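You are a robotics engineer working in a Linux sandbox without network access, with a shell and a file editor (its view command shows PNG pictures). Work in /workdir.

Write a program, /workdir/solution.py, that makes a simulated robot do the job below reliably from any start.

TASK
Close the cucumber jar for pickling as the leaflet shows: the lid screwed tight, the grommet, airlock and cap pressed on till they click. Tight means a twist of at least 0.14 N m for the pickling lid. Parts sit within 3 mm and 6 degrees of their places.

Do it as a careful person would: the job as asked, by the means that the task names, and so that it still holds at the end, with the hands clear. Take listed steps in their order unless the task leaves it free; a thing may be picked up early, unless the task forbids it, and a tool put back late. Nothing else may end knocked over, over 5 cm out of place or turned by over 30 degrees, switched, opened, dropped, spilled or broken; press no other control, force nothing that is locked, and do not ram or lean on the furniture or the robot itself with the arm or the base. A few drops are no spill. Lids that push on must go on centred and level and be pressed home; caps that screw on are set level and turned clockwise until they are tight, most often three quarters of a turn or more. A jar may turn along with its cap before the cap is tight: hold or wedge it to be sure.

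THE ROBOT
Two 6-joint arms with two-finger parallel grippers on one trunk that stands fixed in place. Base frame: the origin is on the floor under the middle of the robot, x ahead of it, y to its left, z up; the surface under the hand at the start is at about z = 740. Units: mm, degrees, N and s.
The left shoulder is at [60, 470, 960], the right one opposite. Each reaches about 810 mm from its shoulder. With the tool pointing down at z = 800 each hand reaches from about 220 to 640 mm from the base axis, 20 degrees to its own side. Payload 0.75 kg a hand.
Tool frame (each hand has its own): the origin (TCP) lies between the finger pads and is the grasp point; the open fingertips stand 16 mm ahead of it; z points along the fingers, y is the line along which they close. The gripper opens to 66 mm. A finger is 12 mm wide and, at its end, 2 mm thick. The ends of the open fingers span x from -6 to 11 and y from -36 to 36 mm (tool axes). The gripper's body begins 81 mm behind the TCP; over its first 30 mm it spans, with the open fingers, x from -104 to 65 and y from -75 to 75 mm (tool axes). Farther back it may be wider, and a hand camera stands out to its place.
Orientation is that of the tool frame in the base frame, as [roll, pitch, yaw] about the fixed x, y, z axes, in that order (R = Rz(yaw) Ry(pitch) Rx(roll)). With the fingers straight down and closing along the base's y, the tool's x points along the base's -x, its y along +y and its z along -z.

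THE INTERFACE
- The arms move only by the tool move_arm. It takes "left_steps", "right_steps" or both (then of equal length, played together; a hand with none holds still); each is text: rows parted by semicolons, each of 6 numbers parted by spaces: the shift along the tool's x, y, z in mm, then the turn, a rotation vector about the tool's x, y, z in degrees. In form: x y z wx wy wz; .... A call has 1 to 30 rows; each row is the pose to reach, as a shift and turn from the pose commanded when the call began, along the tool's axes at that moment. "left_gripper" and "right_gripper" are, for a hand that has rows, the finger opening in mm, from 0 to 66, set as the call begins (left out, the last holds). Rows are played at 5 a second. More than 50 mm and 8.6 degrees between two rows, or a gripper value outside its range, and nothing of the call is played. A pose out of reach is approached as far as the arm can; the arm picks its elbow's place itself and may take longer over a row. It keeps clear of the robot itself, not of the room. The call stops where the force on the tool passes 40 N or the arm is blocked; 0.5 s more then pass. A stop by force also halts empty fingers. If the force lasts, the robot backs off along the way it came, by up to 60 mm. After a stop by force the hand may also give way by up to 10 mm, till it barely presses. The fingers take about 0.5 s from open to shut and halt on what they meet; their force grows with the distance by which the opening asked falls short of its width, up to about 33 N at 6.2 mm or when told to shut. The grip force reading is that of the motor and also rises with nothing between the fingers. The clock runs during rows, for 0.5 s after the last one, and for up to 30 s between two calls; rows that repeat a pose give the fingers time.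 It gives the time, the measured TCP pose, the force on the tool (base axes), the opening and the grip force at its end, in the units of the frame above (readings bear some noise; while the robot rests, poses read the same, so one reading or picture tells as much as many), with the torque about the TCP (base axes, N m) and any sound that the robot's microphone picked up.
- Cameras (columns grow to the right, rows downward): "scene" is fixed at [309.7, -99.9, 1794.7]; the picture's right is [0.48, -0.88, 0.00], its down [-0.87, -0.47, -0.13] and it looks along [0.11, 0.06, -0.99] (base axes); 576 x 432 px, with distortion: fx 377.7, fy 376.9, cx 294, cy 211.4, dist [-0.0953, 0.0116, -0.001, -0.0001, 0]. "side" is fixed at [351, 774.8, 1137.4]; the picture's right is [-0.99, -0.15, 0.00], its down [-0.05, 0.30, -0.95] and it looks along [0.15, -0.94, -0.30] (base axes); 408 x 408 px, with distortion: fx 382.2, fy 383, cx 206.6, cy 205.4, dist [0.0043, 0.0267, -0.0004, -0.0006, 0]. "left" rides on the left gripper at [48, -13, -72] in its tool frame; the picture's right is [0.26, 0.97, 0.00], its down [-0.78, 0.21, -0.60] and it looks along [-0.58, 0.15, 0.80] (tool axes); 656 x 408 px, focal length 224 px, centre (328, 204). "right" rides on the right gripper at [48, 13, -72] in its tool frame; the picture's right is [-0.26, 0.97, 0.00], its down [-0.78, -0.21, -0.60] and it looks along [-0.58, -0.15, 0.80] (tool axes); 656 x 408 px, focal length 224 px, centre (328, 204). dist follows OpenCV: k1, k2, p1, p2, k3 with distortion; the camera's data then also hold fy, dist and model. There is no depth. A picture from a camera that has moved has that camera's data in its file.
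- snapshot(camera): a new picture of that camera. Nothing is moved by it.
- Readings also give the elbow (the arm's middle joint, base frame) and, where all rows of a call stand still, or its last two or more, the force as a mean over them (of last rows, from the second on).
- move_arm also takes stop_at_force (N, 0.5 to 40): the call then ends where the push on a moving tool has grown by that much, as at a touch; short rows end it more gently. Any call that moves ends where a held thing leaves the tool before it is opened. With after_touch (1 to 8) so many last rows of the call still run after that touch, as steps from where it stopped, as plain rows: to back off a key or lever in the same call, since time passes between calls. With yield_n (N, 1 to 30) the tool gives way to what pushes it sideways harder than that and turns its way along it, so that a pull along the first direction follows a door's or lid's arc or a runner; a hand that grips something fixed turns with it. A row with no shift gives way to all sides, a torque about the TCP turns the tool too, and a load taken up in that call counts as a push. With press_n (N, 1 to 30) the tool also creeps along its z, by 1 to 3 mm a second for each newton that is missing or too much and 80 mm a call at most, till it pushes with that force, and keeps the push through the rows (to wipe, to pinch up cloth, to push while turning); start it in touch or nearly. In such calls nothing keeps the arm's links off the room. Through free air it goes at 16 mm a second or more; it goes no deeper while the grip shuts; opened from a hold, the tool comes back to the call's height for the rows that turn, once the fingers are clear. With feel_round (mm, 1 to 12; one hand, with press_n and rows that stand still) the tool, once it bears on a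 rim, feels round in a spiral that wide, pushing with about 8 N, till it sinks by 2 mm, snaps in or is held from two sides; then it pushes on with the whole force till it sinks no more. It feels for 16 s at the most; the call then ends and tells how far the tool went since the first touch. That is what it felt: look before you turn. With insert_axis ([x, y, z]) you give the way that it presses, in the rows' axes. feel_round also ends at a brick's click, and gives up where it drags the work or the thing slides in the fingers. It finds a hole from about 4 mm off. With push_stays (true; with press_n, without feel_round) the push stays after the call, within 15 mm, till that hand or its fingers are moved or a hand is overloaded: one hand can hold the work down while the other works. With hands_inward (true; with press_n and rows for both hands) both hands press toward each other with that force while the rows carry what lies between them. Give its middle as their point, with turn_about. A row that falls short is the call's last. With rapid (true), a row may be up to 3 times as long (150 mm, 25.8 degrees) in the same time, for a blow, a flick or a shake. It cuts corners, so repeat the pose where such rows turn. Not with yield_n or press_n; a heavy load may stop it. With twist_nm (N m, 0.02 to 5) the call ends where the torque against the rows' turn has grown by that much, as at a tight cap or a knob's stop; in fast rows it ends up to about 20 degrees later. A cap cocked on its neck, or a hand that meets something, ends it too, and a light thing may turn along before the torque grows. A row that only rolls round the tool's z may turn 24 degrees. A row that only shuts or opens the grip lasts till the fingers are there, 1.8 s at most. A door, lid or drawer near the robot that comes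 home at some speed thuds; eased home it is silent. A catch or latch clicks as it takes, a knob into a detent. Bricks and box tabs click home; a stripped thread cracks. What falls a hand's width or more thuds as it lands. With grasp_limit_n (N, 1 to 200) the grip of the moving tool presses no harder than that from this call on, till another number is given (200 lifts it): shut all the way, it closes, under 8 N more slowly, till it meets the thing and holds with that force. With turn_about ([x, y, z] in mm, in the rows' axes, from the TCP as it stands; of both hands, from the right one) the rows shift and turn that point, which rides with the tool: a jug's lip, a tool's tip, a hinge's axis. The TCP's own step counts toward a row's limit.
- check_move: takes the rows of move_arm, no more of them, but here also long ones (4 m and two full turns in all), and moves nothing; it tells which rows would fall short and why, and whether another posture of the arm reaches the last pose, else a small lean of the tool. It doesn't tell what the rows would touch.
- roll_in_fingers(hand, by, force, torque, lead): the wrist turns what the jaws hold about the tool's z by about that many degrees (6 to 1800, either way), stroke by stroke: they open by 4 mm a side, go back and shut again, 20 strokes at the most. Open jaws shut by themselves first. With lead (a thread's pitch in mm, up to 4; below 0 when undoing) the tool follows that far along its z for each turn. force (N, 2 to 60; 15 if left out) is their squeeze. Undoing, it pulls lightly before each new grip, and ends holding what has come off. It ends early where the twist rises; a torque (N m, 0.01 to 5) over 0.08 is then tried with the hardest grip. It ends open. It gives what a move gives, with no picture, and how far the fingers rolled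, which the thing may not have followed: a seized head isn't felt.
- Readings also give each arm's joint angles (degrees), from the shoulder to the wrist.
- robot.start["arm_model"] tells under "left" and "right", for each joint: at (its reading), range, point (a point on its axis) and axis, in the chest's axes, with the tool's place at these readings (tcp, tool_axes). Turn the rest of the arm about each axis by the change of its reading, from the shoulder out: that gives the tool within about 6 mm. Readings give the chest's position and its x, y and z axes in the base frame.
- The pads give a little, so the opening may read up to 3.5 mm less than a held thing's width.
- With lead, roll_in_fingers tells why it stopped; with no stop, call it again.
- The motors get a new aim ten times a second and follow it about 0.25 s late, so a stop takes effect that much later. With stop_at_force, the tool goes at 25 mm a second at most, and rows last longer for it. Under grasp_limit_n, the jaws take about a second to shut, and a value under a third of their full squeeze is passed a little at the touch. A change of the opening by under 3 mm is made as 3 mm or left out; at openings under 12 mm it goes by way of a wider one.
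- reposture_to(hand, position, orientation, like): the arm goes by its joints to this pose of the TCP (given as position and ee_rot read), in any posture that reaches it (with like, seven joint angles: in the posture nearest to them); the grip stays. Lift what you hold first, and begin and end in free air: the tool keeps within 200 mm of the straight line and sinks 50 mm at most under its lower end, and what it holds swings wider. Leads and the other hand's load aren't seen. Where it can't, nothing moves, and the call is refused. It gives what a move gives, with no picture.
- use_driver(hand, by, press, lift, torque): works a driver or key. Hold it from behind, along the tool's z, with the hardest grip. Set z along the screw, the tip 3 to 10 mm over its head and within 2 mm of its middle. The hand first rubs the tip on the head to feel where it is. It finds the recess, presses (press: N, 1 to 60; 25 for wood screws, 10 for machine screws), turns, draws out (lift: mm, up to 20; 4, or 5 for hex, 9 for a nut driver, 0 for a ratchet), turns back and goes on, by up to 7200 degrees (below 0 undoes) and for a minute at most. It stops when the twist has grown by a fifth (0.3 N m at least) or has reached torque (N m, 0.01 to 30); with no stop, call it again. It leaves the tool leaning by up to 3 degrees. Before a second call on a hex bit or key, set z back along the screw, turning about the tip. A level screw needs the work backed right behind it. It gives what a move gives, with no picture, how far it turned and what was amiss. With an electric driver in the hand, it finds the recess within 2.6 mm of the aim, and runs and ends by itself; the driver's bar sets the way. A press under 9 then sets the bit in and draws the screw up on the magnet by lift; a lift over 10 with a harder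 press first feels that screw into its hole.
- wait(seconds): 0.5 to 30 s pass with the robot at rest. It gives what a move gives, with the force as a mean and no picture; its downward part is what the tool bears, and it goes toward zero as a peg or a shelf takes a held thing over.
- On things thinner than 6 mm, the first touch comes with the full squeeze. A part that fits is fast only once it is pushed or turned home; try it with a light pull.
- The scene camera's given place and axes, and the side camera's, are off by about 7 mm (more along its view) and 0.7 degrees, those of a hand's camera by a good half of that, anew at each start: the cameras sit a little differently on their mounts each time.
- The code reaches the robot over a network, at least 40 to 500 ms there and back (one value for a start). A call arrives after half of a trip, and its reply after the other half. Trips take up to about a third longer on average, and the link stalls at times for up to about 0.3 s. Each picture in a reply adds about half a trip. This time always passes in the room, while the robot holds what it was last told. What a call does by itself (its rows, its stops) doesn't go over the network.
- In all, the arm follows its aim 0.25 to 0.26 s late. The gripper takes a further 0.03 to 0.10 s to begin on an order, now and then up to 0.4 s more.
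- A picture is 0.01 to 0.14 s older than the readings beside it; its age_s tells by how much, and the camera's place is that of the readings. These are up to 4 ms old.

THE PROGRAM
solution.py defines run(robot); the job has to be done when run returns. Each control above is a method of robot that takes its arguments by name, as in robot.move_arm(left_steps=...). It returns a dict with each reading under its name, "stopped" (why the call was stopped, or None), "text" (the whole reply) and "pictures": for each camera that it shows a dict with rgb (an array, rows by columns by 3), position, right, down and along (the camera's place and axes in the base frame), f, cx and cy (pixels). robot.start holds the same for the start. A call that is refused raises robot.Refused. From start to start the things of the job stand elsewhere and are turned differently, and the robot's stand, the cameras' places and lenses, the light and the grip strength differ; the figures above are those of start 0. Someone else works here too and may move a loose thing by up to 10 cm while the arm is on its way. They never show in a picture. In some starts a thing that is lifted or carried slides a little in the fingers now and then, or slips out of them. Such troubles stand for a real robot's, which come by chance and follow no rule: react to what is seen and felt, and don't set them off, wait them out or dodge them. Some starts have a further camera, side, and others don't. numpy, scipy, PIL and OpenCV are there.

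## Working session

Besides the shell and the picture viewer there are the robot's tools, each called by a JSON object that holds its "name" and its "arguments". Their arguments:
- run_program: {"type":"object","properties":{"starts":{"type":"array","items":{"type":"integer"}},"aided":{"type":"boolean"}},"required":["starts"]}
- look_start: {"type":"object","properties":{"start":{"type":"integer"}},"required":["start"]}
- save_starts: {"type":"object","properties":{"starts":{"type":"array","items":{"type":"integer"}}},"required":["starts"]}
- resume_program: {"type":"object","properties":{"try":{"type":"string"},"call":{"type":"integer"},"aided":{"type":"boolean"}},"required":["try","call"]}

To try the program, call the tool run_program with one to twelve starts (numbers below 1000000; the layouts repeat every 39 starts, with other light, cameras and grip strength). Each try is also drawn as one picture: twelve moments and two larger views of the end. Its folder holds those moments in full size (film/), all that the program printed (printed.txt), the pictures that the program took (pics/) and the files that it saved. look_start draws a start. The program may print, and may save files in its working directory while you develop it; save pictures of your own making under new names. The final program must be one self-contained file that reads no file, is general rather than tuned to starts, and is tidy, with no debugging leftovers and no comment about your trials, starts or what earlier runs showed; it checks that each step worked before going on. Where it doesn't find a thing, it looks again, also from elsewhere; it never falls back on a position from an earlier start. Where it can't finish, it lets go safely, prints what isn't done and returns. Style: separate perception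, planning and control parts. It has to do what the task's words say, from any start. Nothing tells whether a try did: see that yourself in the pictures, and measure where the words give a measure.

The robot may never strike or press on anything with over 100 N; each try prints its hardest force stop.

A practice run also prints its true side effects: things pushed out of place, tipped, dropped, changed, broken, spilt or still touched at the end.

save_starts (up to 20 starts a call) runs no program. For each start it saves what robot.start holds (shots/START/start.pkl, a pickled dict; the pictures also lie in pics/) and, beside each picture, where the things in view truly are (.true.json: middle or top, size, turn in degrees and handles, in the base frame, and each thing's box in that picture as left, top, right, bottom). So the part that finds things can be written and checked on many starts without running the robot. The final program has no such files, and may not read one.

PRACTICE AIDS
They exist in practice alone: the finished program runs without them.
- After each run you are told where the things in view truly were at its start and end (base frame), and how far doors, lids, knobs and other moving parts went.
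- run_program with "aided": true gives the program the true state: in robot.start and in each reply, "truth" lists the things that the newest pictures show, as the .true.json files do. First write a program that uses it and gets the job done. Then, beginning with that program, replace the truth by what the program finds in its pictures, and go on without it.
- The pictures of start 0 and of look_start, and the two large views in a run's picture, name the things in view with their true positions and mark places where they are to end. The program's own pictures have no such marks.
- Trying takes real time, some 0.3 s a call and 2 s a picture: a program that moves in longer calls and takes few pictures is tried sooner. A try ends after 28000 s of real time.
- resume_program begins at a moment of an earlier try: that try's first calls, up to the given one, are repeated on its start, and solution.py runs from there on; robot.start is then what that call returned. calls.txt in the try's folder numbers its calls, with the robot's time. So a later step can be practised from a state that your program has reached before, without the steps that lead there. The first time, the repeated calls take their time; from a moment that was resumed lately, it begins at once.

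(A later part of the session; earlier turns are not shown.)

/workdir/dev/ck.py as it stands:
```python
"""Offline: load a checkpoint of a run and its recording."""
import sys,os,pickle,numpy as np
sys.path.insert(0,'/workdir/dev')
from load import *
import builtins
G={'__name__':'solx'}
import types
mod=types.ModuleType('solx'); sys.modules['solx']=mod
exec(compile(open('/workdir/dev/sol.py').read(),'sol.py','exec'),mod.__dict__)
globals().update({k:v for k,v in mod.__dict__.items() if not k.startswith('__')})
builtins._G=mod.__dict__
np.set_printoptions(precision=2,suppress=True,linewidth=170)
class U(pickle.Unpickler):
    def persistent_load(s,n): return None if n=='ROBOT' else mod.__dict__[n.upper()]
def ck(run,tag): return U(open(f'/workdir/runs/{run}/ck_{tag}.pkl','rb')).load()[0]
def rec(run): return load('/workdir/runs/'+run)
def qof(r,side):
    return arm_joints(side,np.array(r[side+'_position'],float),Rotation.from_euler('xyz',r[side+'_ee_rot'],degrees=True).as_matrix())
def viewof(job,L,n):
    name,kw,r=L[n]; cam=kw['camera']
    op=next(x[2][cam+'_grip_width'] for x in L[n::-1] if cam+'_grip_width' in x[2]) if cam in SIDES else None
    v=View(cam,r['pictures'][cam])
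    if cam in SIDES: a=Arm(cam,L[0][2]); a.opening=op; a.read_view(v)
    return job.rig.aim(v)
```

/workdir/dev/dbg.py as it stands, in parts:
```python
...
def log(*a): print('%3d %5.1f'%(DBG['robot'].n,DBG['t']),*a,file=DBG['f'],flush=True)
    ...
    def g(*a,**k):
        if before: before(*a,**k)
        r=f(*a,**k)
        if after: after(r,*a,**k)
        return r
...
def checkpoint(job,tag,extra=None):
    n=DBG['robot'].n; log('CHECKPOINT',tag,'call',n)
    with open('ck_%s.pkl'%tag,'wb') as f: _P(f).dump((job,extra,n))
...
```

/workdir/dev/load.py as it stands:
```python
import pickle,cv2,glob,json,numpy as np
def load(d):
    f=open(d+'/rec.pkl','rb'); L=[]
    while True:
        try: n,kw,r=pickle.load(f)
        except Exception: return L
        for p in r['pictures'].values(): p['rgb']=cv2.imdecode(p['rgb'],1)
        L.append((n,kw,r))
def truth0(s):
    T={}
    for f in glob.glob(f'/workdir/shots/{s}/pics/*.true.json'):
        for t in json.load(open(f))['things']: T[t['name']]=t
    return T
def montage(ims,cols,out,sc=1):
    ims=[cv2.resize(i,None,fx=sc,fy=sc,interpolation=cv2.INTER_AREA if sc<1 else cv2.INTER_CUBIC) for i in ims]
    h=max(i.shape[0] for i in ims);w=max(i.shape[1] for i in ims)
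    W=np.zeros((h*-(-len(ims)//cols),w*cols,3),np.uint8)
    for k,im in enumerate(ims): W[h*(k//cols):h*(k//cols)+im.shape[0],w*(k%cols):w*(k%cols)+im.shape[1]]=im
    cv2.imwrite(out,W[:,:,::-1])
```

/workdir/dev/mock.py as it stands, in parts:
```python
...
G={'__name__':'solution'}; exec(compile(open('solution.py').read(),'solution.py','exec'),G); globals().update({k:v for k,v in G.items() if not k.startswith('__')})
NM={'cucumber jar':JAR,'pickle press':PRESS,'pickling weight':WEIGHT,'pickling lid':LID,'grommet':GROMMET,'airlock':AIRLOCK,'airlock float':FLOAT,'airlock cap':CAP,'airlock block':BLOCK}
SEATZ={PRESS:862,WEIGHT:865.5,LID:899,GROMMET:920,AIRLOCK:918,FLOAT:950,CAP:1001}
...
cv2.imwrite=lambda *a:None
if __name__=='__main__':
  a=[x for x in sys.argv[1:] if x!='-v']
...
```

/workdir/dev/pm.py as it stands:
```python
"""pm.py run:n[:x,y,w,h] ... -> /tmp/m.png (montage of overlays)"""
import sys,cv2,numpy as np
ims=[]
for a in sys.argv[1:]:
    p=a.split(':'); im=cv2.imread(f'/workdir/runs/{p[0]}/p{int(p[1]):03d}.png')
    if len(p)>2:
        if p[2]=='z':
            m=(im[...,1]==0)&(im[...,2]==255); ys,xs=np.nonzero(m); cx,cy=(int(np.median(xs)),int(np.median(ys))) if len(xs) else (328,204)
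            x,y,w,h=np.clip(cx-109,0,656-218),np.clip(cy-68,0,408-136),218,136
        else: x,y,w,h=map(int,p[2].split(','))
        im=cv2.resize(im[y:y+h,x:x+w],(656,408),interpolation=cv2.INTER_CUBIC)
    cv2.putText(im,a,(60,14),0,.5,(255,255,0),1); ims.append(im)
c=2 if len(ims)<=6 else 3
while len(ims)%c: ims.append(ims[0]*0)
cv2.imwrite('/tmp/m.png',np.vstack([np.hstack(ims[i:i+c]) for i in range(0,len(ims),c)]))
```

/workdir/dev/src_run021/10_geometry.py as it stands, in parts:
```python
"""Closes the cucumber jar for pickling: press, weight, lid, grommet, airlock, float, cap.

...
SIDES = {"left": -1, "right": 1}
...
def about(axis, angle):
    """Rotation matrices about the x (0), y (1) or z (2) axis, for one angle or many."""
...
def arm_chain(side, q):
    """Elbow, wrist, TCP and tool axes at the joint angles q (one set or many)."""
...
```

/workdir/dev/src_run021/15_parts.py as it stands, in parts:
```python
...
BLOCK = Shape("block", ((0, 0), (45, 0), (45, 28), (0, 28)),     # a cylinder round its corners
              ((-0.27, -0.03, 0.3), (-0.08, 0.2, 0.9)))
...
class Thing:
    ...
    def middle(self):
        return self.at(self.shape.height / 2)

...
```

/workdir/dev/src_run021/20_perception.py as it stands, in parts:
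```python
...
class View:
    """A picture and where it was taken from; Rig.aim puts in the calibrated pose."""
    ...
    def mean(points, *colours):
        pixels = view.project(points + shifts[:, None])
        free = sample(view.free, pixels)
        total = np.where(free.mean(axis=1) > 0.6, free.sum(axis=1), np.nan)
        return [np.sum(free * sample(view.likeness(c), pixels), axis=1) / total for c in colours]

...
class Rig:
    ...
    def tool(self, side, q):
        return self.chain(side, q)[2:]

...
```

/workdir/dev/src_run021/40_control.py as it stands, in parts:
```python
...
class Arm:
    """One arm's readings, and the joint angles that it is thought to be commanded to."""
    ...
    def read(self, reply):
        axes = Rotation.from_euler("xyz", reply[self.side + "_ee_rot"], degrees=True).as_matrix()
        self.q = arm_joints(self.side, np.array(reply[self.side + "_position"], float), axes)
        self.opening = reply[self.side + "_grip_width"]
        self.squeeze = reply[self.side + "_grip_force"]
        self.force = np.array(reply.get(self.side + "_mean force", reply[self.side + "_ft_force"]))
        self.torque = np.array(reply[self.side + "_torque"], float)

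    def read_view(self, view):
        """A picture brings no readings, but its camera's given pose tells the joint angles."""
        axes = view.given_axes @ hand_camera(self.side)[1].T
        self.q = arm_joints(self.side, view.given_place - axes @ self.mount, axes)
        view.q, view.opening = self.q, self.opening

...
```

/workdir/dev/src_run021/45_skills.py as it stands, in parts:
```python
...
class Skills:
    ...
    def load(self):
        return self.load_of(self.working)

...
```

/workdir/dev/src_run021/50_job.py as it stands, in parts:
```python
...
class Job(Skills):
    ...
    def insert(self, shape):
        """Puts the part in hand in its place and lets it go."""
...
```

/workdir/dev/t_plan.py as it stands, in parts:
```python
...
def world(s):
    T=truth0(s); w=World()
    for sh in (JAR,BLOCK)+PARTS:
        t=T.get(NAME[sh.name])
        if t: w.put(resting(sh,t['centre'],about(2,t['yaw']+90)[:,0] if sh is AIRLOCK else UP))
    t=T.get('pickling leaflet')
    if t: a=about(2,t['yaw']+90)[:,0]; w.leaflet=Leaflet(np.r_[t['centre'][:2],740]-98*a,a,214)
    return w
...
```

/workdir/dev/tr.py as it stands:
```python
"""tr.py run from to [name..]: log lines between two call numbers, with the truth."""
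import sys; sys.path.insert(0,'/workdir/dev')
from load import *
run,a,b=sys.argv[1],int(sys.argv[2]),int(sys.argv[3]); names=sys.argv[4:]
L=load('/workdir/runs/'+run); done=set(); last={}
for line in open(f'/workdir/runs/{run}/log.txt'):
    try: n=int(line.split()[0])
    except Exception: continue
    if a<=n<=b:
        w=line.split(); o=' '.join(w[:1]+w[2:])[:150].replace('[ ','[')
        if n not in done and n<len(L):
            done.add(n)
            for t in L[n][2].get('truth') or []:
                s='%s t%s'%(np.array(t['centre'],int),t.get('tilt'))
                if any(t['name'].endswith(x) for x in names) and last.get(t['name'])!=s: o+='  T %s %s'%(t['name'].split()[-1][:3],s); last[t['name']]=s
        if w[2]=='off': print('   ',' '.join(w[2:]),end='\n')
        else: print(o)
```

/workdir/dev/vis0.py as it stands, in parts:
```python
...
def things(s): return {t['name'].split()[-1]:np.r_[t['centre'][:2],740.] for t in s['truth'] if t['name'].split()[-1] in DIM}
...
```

```bash
cd /workdir && cat > dev/t_hold.py <<'E'
"""t_hold.py run..: the true middle of the held part in the tool frame, at each picture while it is held."""
import sys; sys.path.insert(0,'/workdir/dev')
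from ck import *
NAME={'jar':'cucumber jar','press':'pickle press','weight':'pickling weight','lid':'pickling lid','grommet':'grommet','airlock':'airlock','float':'airlock float','cap':'airlock cap','block':'airlock block'}
def tr(r,name): return next((t for t in r.get('truth') or [] if t['name']==NAME[name]),None)
def gauge(job,r):
    A=[];B=[]
    for sh,t in job.world.things.items():
        x=tr(r,sh.name)
        if x and sh not in (BLOCK,) and np.linalg.norm(t.middle-x['centre'])<15: A.append(x['centre'][:2]);B.append(t.middle[:2])
    A=np.array(A);B=np.array(B); a=A-A.mean(0); b=B-B.mean(0); th=np.arctan2(np.sum(a[:,0]*b[:,1]-a[:,1]*b[:,0]),np.sum(a*b))
    R=about(2,np.degrees(th)); t=np.r_[B.mean(0),0]-R@np.r_[A.mean(0),0]
    return lambda p:R@np.array(p)+t
if __name__=='__main__':
  for run in sys.argv[1:]:
    L=rec(run); lines=[l.split() for l in open(f'/workdir/runs/{run}/log.txt') if l.split() and l.split()[0].isdigit()]
    part=None; out=None; print(run)
    for w in lines:
        n=int(w[0])
        if w[2]=='CHECKPOINT': part=w[3]; job=ck(run,part); g=gauge(job,L[n][2]) if part in('press','weight') else g
        if w[2]=='PICK': side=w[4]
        if w[2]=='HELD':
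            if out: print(out)
            e0=None; out='  %-7s'%part; holding=True; last=-1
        if out and holding and n!=last and (w[2] in('HELD','fit') or w[2]=='mv' and 'stopped' in ' '.join(w)):
            last=n; r=next(x[2] for x in L[n::-1] if side+'_position' in x[2]); t=tr(r,part)
            tcp,ax=job.rig.tool(side,qof(r,side))
            if t:
                e=(g(t['centre'])-tcp)@ax
                if e0 is None: e0=e
                if np.linalg.norm(e-e0)<25: out+=' %d:(%.0f,%.0f t%s)'%(n,*(e-e0)[[0,2]],t['tilt'])
        if w[2]=='SLID' and out: out+=' SLID'+''.join(' '.join(w[3:]).replace('[ ','['))
        if w[2] in('LEAVE','SET_DOWN') or w[2]=='TROUBLE' and 'slipped' in w: holding=False
    print(out)
E
python3 dev/t_hold.py 021_start{8,10,12,13,15} | sed 's/-0/0/g' | cut -c1-230
```

```text
021_start8
  press   30:(0,0 t0) 32:(0,1 t1) 34:(-1,1 t1) 47:(-2,1 t0) 51:(-1,1 t0) 62:(-1,1 t0)
  press   76:(0,0 t0)
  weight  88:(0,0 t0) 90:(-1,0 t1) 92:(-1,-1 t1) 95:(0,0 t0) 106:(-1,0 t0)
  lid     118:(0,0 t0) 120:(0,0 t1)
  lid     140:(0,0 t0) 142:(1,1 t1) 144:(-1,2 t0) 147:(0,1 t1) 156:(0,1 t0)
  grommet 208:(0,0 t0) 210:(0,1 t1) 212:(-1,2 t12) 215:(-2,1 t0) 224:(-2,0 t0)
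  airlock 253:(0,0 t91) 255:(0,0 t91) 257:(-1,-1 t2) 260:(-1,-1 t1) 270:(0,-1 t1)
  float   289:(0,0 t0) 291:(0,0 t1) 293:(-2,2 t1) 296:(-1,2 t1) 308:(0,1 t1)
  cap     323:(0,0 t0) 325:(0,0 t1) 327:(-2,0 t1) 330:(-1,-1 t0) 338:(-1,0 t0)
021_start10
  press   26:(0,0 t0) 28:(-1,0 t1)
  press   44:(0,0 t0) 46:(0,0 t1) 48:(0,0 t1) 51:(0,0 t1) 60:(1,0 t0)
  press   76:(0,0 t0)
  weight  88:(0,0 t0) 90:(0,0 t1)
  weight  108:(0,0 t0) 110:(0,0 t0) 112:(-1,-1 t0) 115:(0,0 t1) 126:(0,0 t0)
  lid     139:(0,0 t0) 141:(0,0 t0)
  lid     160:(0,0 t0) 162:(0,-1 t1) SLID[2.4 0.1 0. ] 2.2 deg 164:(0,-1 t2) 167:(0,0 t2) 177:(0,-1 t0)
  grommet 288:(0,0 t0) 290:(-2,-1 t0) SLID[-3.2 0.3 4.2] 5.7 deg 295:(0,0 t25)
  grommet 312:(0,0 t0) 314:(-1,-1 t1) 316:(0,-3 t2) 319:(-1,-2 t0) SLID[-2.3 0. 1.6] 5.1 deg 324:(0,-3 t1)
  airlock 362:(0,0 t90) 364:(0,0 t90) 367:(-1,1 t12) 370:(-2,1 t1) 382:(-1,1 t1)
  float   405:(0,0 t0) 407:(1,0 t1) 409:(0,-1 t2) 412:(1,-1 t1) 422:(0,-1 t2)
  cap     438:(0,0 t0) 440:(0,1 t1) 442:(1,0 t1) 445:(2,0 t1) 455:(1,-1 t0) 457:(1,-1 t0) 465:(0,-1 t1)
021_start12
  press   39:(0,0 t0) 41:(0,0 t0) 43:(1,1 t12) 46:(1,0 t0) 64:(0,0 t0)
  weight  81:(0,0 t0) 83:(-1,1 t1) 85:(0,-1 t0) 88:(0,-3 t1) 100:(0,-2 t0)
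  weight  116:(0,0 t0)
  lid     129:(0,0 t0) 131:(0,0 t1) 133:(1,0 t0) 136:(1,-1 t1) 145:(0,-1 t0)
  grommet 200:(0,0 t0) 202:(0,-1 t1) SLID[-2.9 0. 3. ] 4.0 deg 204:(0,-1 t10) 207:(0,0 t2) 213:(-1,-1 t1)
  airlock 243:(0,0 t90) 245:(0,-1 t91) 247:(1,-1 t3) 250:(0,-1 t1) 259:(1,-1 t1)
  float   276:(0,0 t0) 278:(-1,0 t0) 280:(1,0 t1) 283:(1,-1 t0) 291:(1,-1 t1)
  cap     301:(0,0 t0) 303:(0,1 t1) 305:(0,1 t1) SLID[0.9 0. 3.1] 1.1 deg 308:(0,2 t1) 314:(0,1 t4) 316:(0,1 t4) 325:(0,1 t0)
021_start13
  press   27:(0,0 t0) 29:(0,0 t0) 31:(0,0 t0) 34:(0,1 t0) 48:(1,1 t0)
  press   57:(0,0 t0)
  weight  75:(0,0 t0) 77:(0,1 t1)
  weight  93:(0,0 t0) 95:(0,0 t1) 97:(0,3 t1) SLID[0.4 0.2 4.1] 0.6 deg 100:(1,3 t1) 110:(0,4 t1)
  lid     120:(0,0 t0) 122:(-1,0 t0) 124:(0,0 t0) 127:(0,0 t0) 135:(0,0 t2)
  grommet 186:(0,0 t0) 188:(0,0 t1) SLID[-3.6 0.2 4.1] 9.1 deg 190:(-1,0 t9) 193:(0,1 t9) 198:(1,-3 t23) SLID[3.6 0.1 -4.6] 14.6 deg
  airlock 226:(0,0 t90) 228:(0,0 t89) 230:(0,0 t2) 233:(0,0 t2) 245:(0,0 t1)
  float   267:(0,0 t0) 269:(0,-1 t1) 271:(1,0 t0) 274:(0,0 t1) 282:(0,0 t1)
  cap     293:(0,0 t0) 295:(0,0 t1) 297:(1,-1 t1) 300:(1,0 t0) 312:(1,-1 t1)
021_start15
  press   31:(0,0 t0) 33:(1,0 t1) 35:(0,1 t1) 38:(0,1 t0) 47:(0,0 t0) SLID[1.3 0.1 1.8] 1.7 deg
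  press   60:(0,0 t0)
  weight  73:(0,0 t0) 75:(1,-1 t0) 77:(1,-1 t0) 80:(1,-2 t0) 93:(1,-3 t0)
  lid     105:(0,0 t0) 107:(0,0 t1) 109:(0,-1 t25) 112:(0,-1 t1) 118:(0,-1 t0)
  grommet 171:(0,0 t0)
```

```bash
cd /workdir && python3 dev/tr.py 021_start10 176 228 lid jar | grep -v "^    off" | cut -c1-150 | awk 'NR<62'; python3 dev/pm.py 021_start10:184 021_start10:195 021_start10:213 021_start10:205
```

```text
176 mv r 3 p [571.2 -68.5 940.6] F [1.6 0. -0.6] tz 0.01 g 40.6 32.2  T jar [572 -77 822] t0  T lid [572 -77 917] t0
177 fit p177 lid 0.71/0.71/0.80 d [0.1 0.2 -0.1] 0.7 deg foot [573.5 -79.2 898.9]
177 fit p177 lid 0.81/0.72/0.80 d [0.2 0.3 -0.1] 1.6 deg foot [573.6 -79.2 898.9]
177 fit p177 lid 0.82/0.72/0.80 d [0.2 0.3 -0.1] 1.6 deg foot [573.6 -79.2 898.9]
177 LOWERED True
177 LEAVE
178 mv r 2 p [571.8 -67.9 941.1] F [3.7 3.2 0.5] tz -0.03 g 54.6 0.2
179 mv r 3 p [570.7 -68.8 982.2] F [-7.6 -6.3 -1.8] tz -0.04 g 54.6 0.0
179 INSPECT
180 mv r 2 p [571.3 -68.4 974.2] F [4.3 3.2 -0.2] tz 0.07 g 49.7 0.2
181 fit p181 lid 0.73/0.92/0.96 d [0.5 0.2 -0.1] 0.4 deg foot [573.9 -79.2 898.9]
181 SCREW
181 STROKE right tilt 30 head 85 cost 6.2 95.0
182 mv r 9 p [569.9 -74.6 968.5] F [-8. -5. -0.2] tz -0.05 g 54.6 0.0
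183 fit p183 lid 0.68/0.91/0.81 d [0.1 2.5 0.8] 0.0 deg foot [573.9 -76.8 899.6]
184 mv r 3 p [572.4 -72.4 949. ] F [5.9 3.8 2.2] tz -0.06 g 54.6 0.0
185 mv r 3 p [570.5 -71.5 934.8] F [7.5 4.4 2.7] tz -0.06 g 54.6 0.1
186 mv r 2 p [570.3 -71.7 934.8] F [8.6 5.3 1.7] tz 0.03 g 54.6 0.4
187 mv r 2 p [569.1 -72.5 939.2] F [0.5 -0.3 -1.2] tz 0.02 g 54.6 0.1  T lid [571 -77 917] t0
188 mv r 2 p [571.2 -71.1 934.9] F [10.1 6. -0.1] tz -0.02 g 54.6 0.1
189 mv r 2 p [568.6 -72.3 934.8] F [-1.8 -0.8 -2.6] tz -0.02 g 54.6 0.0
190 mv r 4 p [569.7 -72.7 938.8] F [-2.5 -1.4 -1.9] tz 0.06 g 40.2 33.3  T lid [571 -77 920] t0
191 mv r 13 p [567.4 -67.6 939.5] F [-6.9 -8. 7.3] tz 0.04 g 40.2 33.1 {'twist_nm': 0.14}  T jar [572 -77 823] t0  T lid [572 -77 916] t0
191 swung 84.0
192 mv r 3 p [567.3 -67.8 939.7] F [-2.9 -4.3 2.1] tz -0.02 g 40.2 32.2
193 mv r 2 p [567.1 -66.9 939.4] F [-2.7 -2.7 0.3] tz -0.04 g 55.3 0.6  T jar [572 -77 822] t0
194 mv r 13 p [570.5 -71.5 953.6] F [-6. -3.9 -1.2] tz -0.09 g 54.9 0.1
195 fit p195 lid 0.33/0.91/0.57 d [2.7 0.8 0.3] 0.0 deg foot [576.7 -76. 898.6] BAD
195 TROUBLE the lid is not where it was
195 BACK_OFF
196 mv r 3 p [571.9 -70.5 944. ] F [9.2 5.3 0.8] tz -0.05 g 54.9 0.1
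197 mv r 3 p [571.1 -101.4 989.8] F [-0.1 0.2 -1.1] tz 0.03 g 54.9 0.0
197 FIND_JAR
198 mv r 8 p [562.6 -79.2 1003.1] F [-3.3 -2. -1.6] tz 0.0 g 66.1 0.1
199 fit p199 lid 0.81/0.92/0.97 d [-0.8 -3. -0.2] 0.0 deg foot [573.1 -79.8 898. ]
199 LOCATE
200 mv r 3 p [561.7 -81.6 1011.3] F [3.5 3.9 1.3] tz 0.04 g 66.1 0.0
201 fit p201 weight 0.28/0.92/0.00 d [2.3 -1.2 0.7] 0.0 deg foot [575.2 -82.1 866.2] BAD
201 fit p201 lid 0.84/0.92/0.98 d [0.6 1.4 6.4] 0.5 deg foot [573.9 -78.9 897.9]
201 fit p201 lid 0.84/0.92/0.98 d [0.7 1.4 6.3] 0.5 deg foot [573.9 -78.9 897.8]
201 fit p201 lid 0.85/0.92/0.98 d [0.6 1.3 -1. ] 0.5 deg foot [573.8 -79. 898. ]
201 fit p201 lid 0.84/0.92/0.98 d [0.6 1.3 -1. ] 0.6 deg foot [573.9 -79. 898. ]
201 fit p201 lid 0.84/0.92/0.98 d [0.6 1.3 -6.9] 0.5 deg foot [573.8 -79. 898.1]
201 fit p201 lid 0.78/0.92/0.95 d [1. 1.4 -6.4] 2.4 deg foot [574.2 -78.9 898.6]
201 INSPECT
202 mv r 2 p [562. -81.4 1008.5] F [-3.6 -2.9 -2. ] tz 0.01 g 50.0 0.1
203 fit p203 lid 0.84/0.92/0.97 d [-0. -0.4 -0.2] 0.6 deg foot [573.8 -79.3 897.8]
203 SCREW
203 STROKE right tilt 30 head 85 cost 6.3 95.0
204 mv r 8 p [568.6 -71.2 962.6] F [5.1 2.8 0.8] tz -0.03 g 54.9 0.1
205 fit p205 lid 0.71/0.91/0.80 d [0.3 2.3 0.3] 0.0 deg foot [574.1 -77.1 898. ]
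206 mv r 3 p [569.5 -71. 940.8] F [9.8 5.5 0.6] tz 0.02 g 54.9 0.1
207 mv r 2 p [570.3 -71.6 937.9] F [7.2 4.6 0.5] tz 0.04 g 54.9 0.1
208 mv r 4 p [570.2 -71.9 938. ] F [2.5 2.1 0. ] tz -0.04 g 39.5 33.0  T jar [572 -77 823] t0
209 mv r 13 p [567.3 -67.7 941.7] F [-6.1 -8. 5.1] tz 0.06 g 39.5 32.6 {'twist_nm': 0.14}  T lid [572 -77 914] t0
209 swung 84.0
210 mv r 3 p [567.3 -67.9 941.9] F [3.6 3.5 0.7] tz -0.05 g 39.5 32.3  T jar [572 -77 822] t0
211 mv r 2 p [567.2 -66.3 942.2] F [4.1 4.2 0.8] tz 0.0 g 54.6 0.0
212 mv r 13 p [569.5 -71.8 955.8] F [-6.7 -4.3 -1.1] tz -0.04 g 54.6 0.1
213 fit p213 lid 0.40/0.94/0.66 d [0.9 3.3 2.9] 0.0 deg foot [574.9 -73.8 899.5] BAD
213 TROUBLE the lid is not where it was[ WARN:0@0.009] global loadsave.cpp:275 findDecoder imread_('/workdir/runs/021_start10/p184.png'): can't open/read file: check file path/integrity
Traceback (most recent call last):
  File "/workdir/dev/pm.py", line 15, in <module>
    cv2.imwrite('/tmp/m.png',np.vstack([np.hstack(ims[i:i+c]) for i in range(0,len(ims),c)]))
                                        ~~~~~~~~~^^^^^^^^^^^^
ValueError: all the input arrays must have same number of dimensions, but the array at index 0 has 1 dimension(s) and the array at index 1 has 3 dimension(s)
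```

```bash
cd /workdir && python3 dev/pm.py 021_start10:183 021_start10:195 021_start10:213 021_start10:205; grep -n "STROKE" runs/021_*/log.txt | awk '{print $1,$4,$6,$8,$10,$11}' | sed 's/runs.021_//; s/.log.txt:[0-9]*:/ /'; python3 - <<'E'
import sys; sys.path.insert(0,'/workdir/dev')
from ck import *
L=rec('021_start10')
for n in (182,184,185,190,191,194,204,212): print(n,qof(L[n][2],'right').round(1))
E
```

```text
start10 181 right 30 85 6.2 95.0
start10 203 right 30 85 6.3 95.0
start10 221 right 30 85 6.4 95.0
start11 116 left 0 35 2.4 160.0
start12 149 right 0 135 2.4 160.0
start13 139 right 6 110 2.5 160.0
start14 116 left 0 20 2.4 160.0
start15 122 right 0 135 3.4 160.0
start8 160 right 0 120 2.4 160.0
start9 130 right 0 130 3.4 160.0
182 [ 31.3  54.1  25.5  21.9  79.8 -53.1]
184 [ 31.3  55.2  27.1  22.2  77.6 -54.3]
185 [ 31.3  55.1  30.1  23.   75.8 -55.2]
190 [ 31.2  54.4  30.6  23.1  75.9 -55.3]
191 [ 44.8  48.   43.7 -23.4  64.6  48.8]
194 [ 31.5  55.8  24.8  21.9  79.5 -52.9]
204 [ 31.5  54.7  25.5  22.2  79.5 -53.5]
212 [ 31.5  55.2  25.7  22.   79.2 -53. ]
```

View /tmp/m.png

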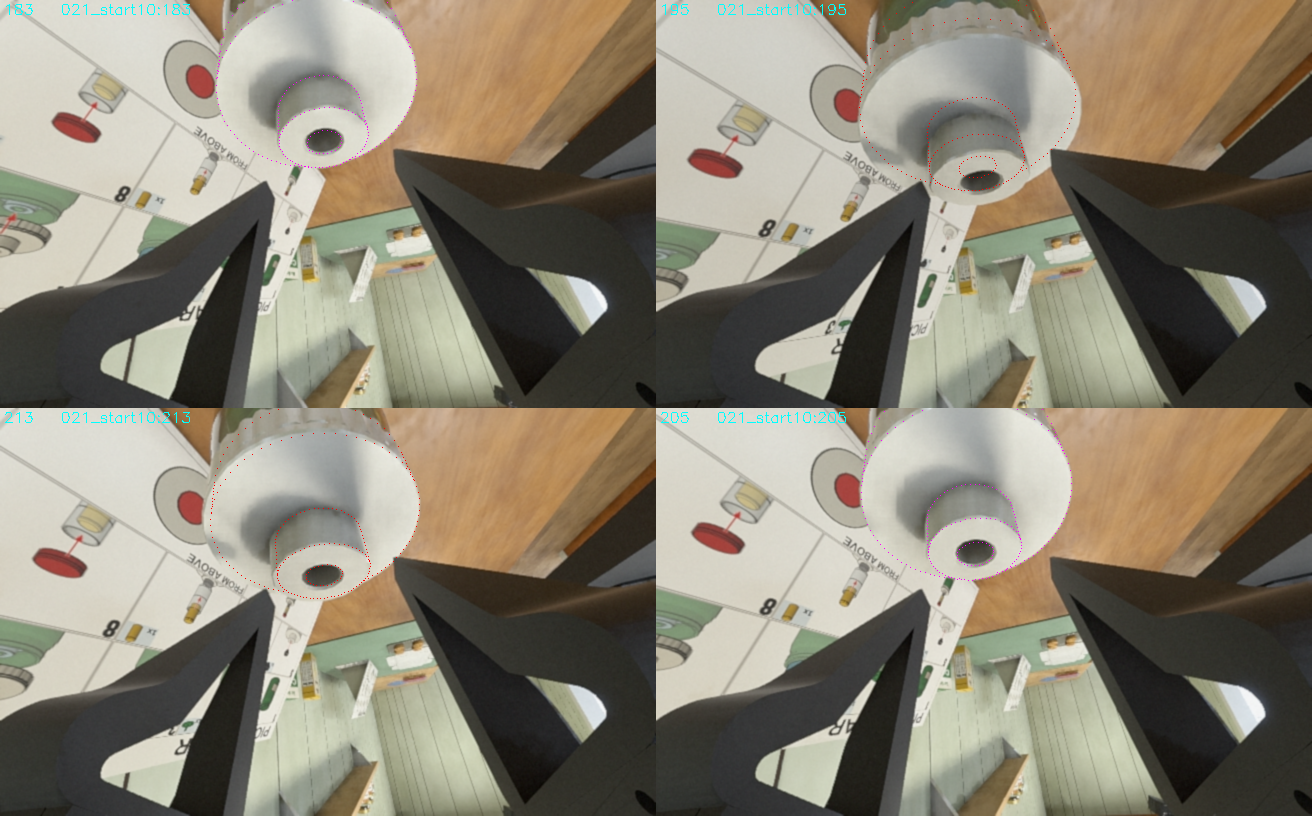

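```bash
cd /workdir && cat > /tmp/a.py <<'E'
import sys; sys.path.insert(0,'/workdir/dev')
from ck import *
import glob
D=[]
for d in sorted(glob.glob('/workdir/runs/021_*')):
    L=load(d); A={s:Arm(s,L[0][2]) for s in SIDES}; o=[]
    for i,(n,kw,r) in enumerate(L[1:],1):
        if 'left_position' in r:
            for a in A.values(): a.read(r)
        for side,p in r['pictures'].items():
            if side in SIDES:
                a=A[side]; q=a.q; a.read_view(View(side,p)); m=np.linalg.norm(arm_chain(side,q)[2]-arm_chain(side,a.q)[2]); D.append(m)
                if m>1.5: o.append('%d:%.1f(q3 %.0f)'%(i,m,a.q[2]))
    print(d[-7:],'link %.2f'%np.median([b[2]['time_s']-a[2]['time_s'] for a,b in zip(L,L[1:]) if 'time_s' in a[2] and 'time_s' in b[2]] ),len(o),*o[:10])
print(len(D),np.percentile(D,[25,50,75,90,95,99]))
E
python3 /tmp/a.py
```

```text
start10 link 1.10 1 268:1.6(q3 26)
start11 link 1.10 2 164:2.3(q3 40) 382:1.6(q3 39)
start12 link 1.10 0
start13 link 1.20 0
start14 link 1.20 2 64:1.6(q3 41) 177:2.0(q3 35)
start15 link 1.40 1 103:1.6(q3 50)
_start8 link 1.20 0
_start9 link 1.20 0
638 [0.38 0.56 0.76 0.99 1.13 1.47]
```

```bash
cd /workdir && cat > /tmp/a.py <<'E'
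import sys; sys.path.insert(0,'/workdir/dev')
from ck import *
L=rec('021_start10'); a=Arm('right',L[0][2])
for i in [*range(182,197),204,205,212,213,*range(222,232)]:
    n,kw,r=L[i]
    if n=='snapshot': a.read_view(View('right',r['pictures']['right'])); print(i,'snap',arm_chain('right',a.q)[2].round(1),a.q.round(1),r['pictures']['right']['age_s'],r.get('time_s'))
    else: a.read(r); print(i,'move',arm_chain('right',a.q)[2].round(1),a.q.round(1),r['time_s'],r['right_ft_force'],len(kw['right_steps'].split(';')))
print(L[194][2]['text'][:900])
E
python3 /tmp/a.py
```

```text
182 move [569.9 -74.6 968.5] [ 31.3  54.1  25.5  21.9  79.8 -53.1] 231.8 [-8.0, -5.0, -0.2] 9
183 snap [569.8 -73.6 969.1] [ 31.3  54.3  25.1  21.9  79.9 -53. ] 0.107 None
184 move [572.4 -72.4 949. ] [ 31.3  55.2  27.1  22.2  77.6 -54.3] 233.2 [5.9, 3.8, 2.2] 3
185 move [570.5 -71.5 934.8] [ 31.3  55.1  30.1  23.   75.8 -55.2] 234.4 [7.5, 4.4, 2.7] 3
186 move [570.3 -71.7 934.8] [ 31.3  54.7  30.7  23.   75.4 -55.7] 235.4 [8.6, 5.3, 1.7] 2
187 move [569.1 -72.5 939.2] [ 31.3  54.7  29.8  22.9  76.6 -55.6] 236.3 [0.5, -0.3, -1.2] 2
188 move [571.2 -71.1 934.9] [ 31.3  54.6  31.   23.1  74.9 -55.9] 237.3 [10.1, 6.0, -0.1] 2
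189 move [568.6 -72.3 934.8] [ 31.3  54.4  31.3  23.2  75.5 -55.9] 238.2 [-1.8, -0.8, -2.6] 2
190 move [569.7 -72.7 938.8] [ 31.2  54.4  30.6  23.1  75.9 -55.3] 239.8 [-2.7, -1.6, -2.0] 4
191 move [567.4 -67.6 939.5] [ 44.8  48.   43.7 -23.4  64.6  48.8] 243.4 [-6.9, -8.0, 7.3] 13
192 move [567.3 -67.8 939.7] [ 44.8  48.1  43.4 -23.4  64.9  48.9] 244.5 [-2.9, -4.3, 2.1] 3
193 move [567.1 -66.9 939.4] [ 44.8  48.1  43.5 -23.1  64.7  49. ] 245.7 [-3.5, -2.3, 0.9] 2
194 move [570.5 -71.5 953.6] [ 31.5  55.8  24.8  21.9  79.5 -52.9] 248.8 [-6.0, -3.9, -1.2] 13
195 snap [570.5 -70.5 953.7] [ 31.5  56.2  24.1  21.9  79.8 -52.7] 0.121 None
196 move [571.9 -70.5 944. ] [ 31.5  57.1  24.1  22.   79.4 -52.9] 250.2 [9.2, 5.3, 0.8] 3
204 move [568.6 -71.2 962.6] [ 31.5  54.7  25.5  22.2  79.5 -53.5] 259.3 [5.1, 2.8, 0.8] 8
205 snap [568.5 -70.4 963.2] [ 31.6  54.7  25.5  22.2  79.3 -53.4] 0.105 None
212 move [569.5 -71.8 955.8] [ 31.5  55.2  25.7  22.   79.2 -53. ] 273.5 [-6.7, -4.3, -1.1] 13
213 snap [569.3 -71.  955.9] [ 31.6  55.4  25.2  22.   79.4 -52.9] 0.114 None
222 move [567.9 -72.5 966.2] [ 31.5  54.   26.2  22.   79.4 -53.3] 284.1 [-6.4, -4.0, -1.3] 8
223 snap [568.  -71.6 966.5] [ 31.5  54.4  25.3  22.1  79.8 -53.1] 0.125 None
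224 move [570.6 -70.7 937.9] [ 31.5  54.8  30.   22.4  75.7 -54.7] 285.5 [9.3, 6.1, 1.2] 3
225 move [568.9 -71.6 937.5] [ 31.5  54.5  30.5  22.5  75.9 -55.2] 286.6 [-2.2, -0.9, -1.8] 2
226 move [572.2 -71.4 933.9] [ 31.5  54.6  31.   22.2  74.6 -55. ] 287.5 [9.2, 5.7, 0.3] 2
227 move [569.1 -73.  934.9] [ 31.5  54.   31.9  22.1  75.  -55. ] 288.5 [-1.0, -0.4, -1.7] 2
228 move [572.  -71.2 942.6] [ 31.5  54.   30.6  22.2  75.  -54.8] 289.4 [5.5, 2.4, 1.2] 2
229 move [569.6 -71.1 931.9] [ 31.5  53.4  33.9  22.9  73.  -55.4] 290.4 [2.6, 1.1, 0.6] 2
230 move [569.3 -71.6 932.2] [ 31.4  53.4  33.9  22.9  73.2 -55.4] 292.0 [3.7, 2.8, -0.4] 4
231 move [568.1 -67.8 936.3] [ 44.6  48.2  43.8 -23.   64.3  48.3] 296.4 [-4.4, -6.3, 2.0] 13
time_s: 248.8
left_position: [303.0, 540.8, 1111.1]
left_ee_rot: [179.7, -0.1, 170.1]
left_ft_force: [1.1, -0.1, 0.1]
left_torque: [0.01, 0.02, -0.03]
left_grip_width: 54.6
left_grip_force: 0.0
left_joint angles: [-16.0, -19.3, 0.0, 100.1, -0.3, 99.3, -25.9]
left_elbow: [19.1, 458.1, 1263.1]
right_position: [570.5, -71.5, 953.6]
right_ee_rot: [-177.5, 29.4, -95.2]
right_ft_force: [-6.0, -3.9, -1.2]
right_torque: [-0.04, 0.0, -0.09]
right_grip_width: 54.9
right_grip_force: 0.1
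right_joint angles: [31.5, 55.9, 0.0, 24.8, 21.9, 79.4, -52.9]
right_elbow: [299.9, -322.9, 1079.0]
right joints allow a turn about the tool's z of: [220.0, -120.0]
chest position: [0.0, 0.1, 960.0]
chest axes: [[1.0, 0.0, 0.0], [0.0, 1.0, 0.0], [0.0, 0.0, 1.0]]
```

```bash
cd /workdir && cat > /tmp/a.py <<'E'
import sys; sys.path.insert(0,'/workdir/dev')
from ck import *
import glob
D=[]
for d in sorted(glob.glob('/workdir/runs/021_*')):
    L=load(d); A={s:Arm(s,L[0][2]) for s in SIDES}; o=[]; E=[]
    for i,(n,kw,r) in enumerate(L[1:],1):
        if 'left_position' in r:
            for a in A.values(): a.read(r)
        for side,p in r['pictures'].items():
            if side in SIDES:
                a=A[side]; q=np.delete(next(x[2] for x in L[i::-1] if 'left_position' in x[2])[side+'_joint angles'],2); q0=a.q; a.read_view(View(side,p)); D.append(np.r_[a.q-q0,a.q[2]]); E.append(p['age_s'])
    print(d[-7:],'age %.2f'%np.median(E),open(d+'/calls.txt').read().split('\n')[20:25])
D=np.array(D)
for lo,hi in ((15,30),(30,45),(45,70),(70,180)):
    m=(D[:,6]>=lo)&(D[:,6]<hi); print(lo,hi,m.sum(),'p50',np.percentile(np.abs(D[m,:6]),50,axis=0),'p95',np.percentile(np.abs(D[m,:6]),95,axis=0))
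E
python3 /tmp/a.py; python3 - <<'E'
import cv2,numpy as np
a=[cv2.imread('/workdir/runs/021_start10/pics/'+f) for f in sorted(__import__('os').listdir('/workdir/runs/021_start10/pics')) if f.endswith('png') and f[:3] in('195','213')]
print(len(a), sorted(__import__('os').listdir('/workdir/runs/021_start10/pics'))[60:66])
E
```

```text
start10 age 0.12 ['21 37.6 s move_arm', '22 37.7 s snapshot', '23 39.2 s move_arm', '24 39.3 s snapshot', '25 40.6 s move_arm']
start11 age 0.08 ['21 32.0 s snapshot', '22 33.8 s move_arm', '23 35.0 s move_arm', '24 35.1 s snapshot', '25 36.3 s move_arm']
start12 age 0.03 ['21 35.8 s move_arm', '22 35.9 s snapshot', '23 37.6 s move_arm', '24 37.7 s snapshot', '25 39.0 s move_arm']
start13 age 0.04 ['21 31.5 s snapshot', '22 33.3 s move_arm', '23 34.5 s move_arm', '24 34.6 s snapshot', '25 36.0 s move_arm']
start14 age 0.03 ['21 33.4 s snapshot', '22 35.2 s move_arm', '23 36.5 s move_arm', '24 36.6 s snapshot', '25 37.9 s move_arm']
start15 age 0.10 ['21 39.9 s move_arm', '22 40.2 s snapshot', '23 42.1 s move_arm', '24 43.4 s move_arm', '25 43.7 s snapshot']
_start8 age 0.09 ['21 31.6 s snapshot', '22 33.4 s move_arm', '23 34.6 s move_arm', '24 34.6 s snapshot', '25 36.1 s move_arm']
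_start9 age 0.04 ['21 32.2 s snapshot', '22 34.1 s move_arm', '23 35.3 s move_arm', '24 35.5 s snapshot', '25 36.8 s move_arm']
15 30 20 p50 [0.04 0.26 0.57 0.04 0.25 0.08] p95 [0.08 0.62 1.08 0.07 0.55 0.2 ]
30 45 125 p50 [0.03 0.15 0.33 0.03 0.17 0.05] p95 [0.06 0.42 0.85 0.1  0.55 0.13]
45 70 227 p50 [0.02 0.07 0.16 0.03 0.1  0.07] p95 [0.07 0.22 0.43 0.16 0.26 0.22]
70 180 266 p50 [0.03 0.04 0.08 0.06 0.06 0.07] p95 [0.15 0.13 0.23 0.2  0.23 0.28]
1 ['114_right.json', '114_right.png', '116_right.json', '116_right.png', '118_right.json', '118_right.png']
```

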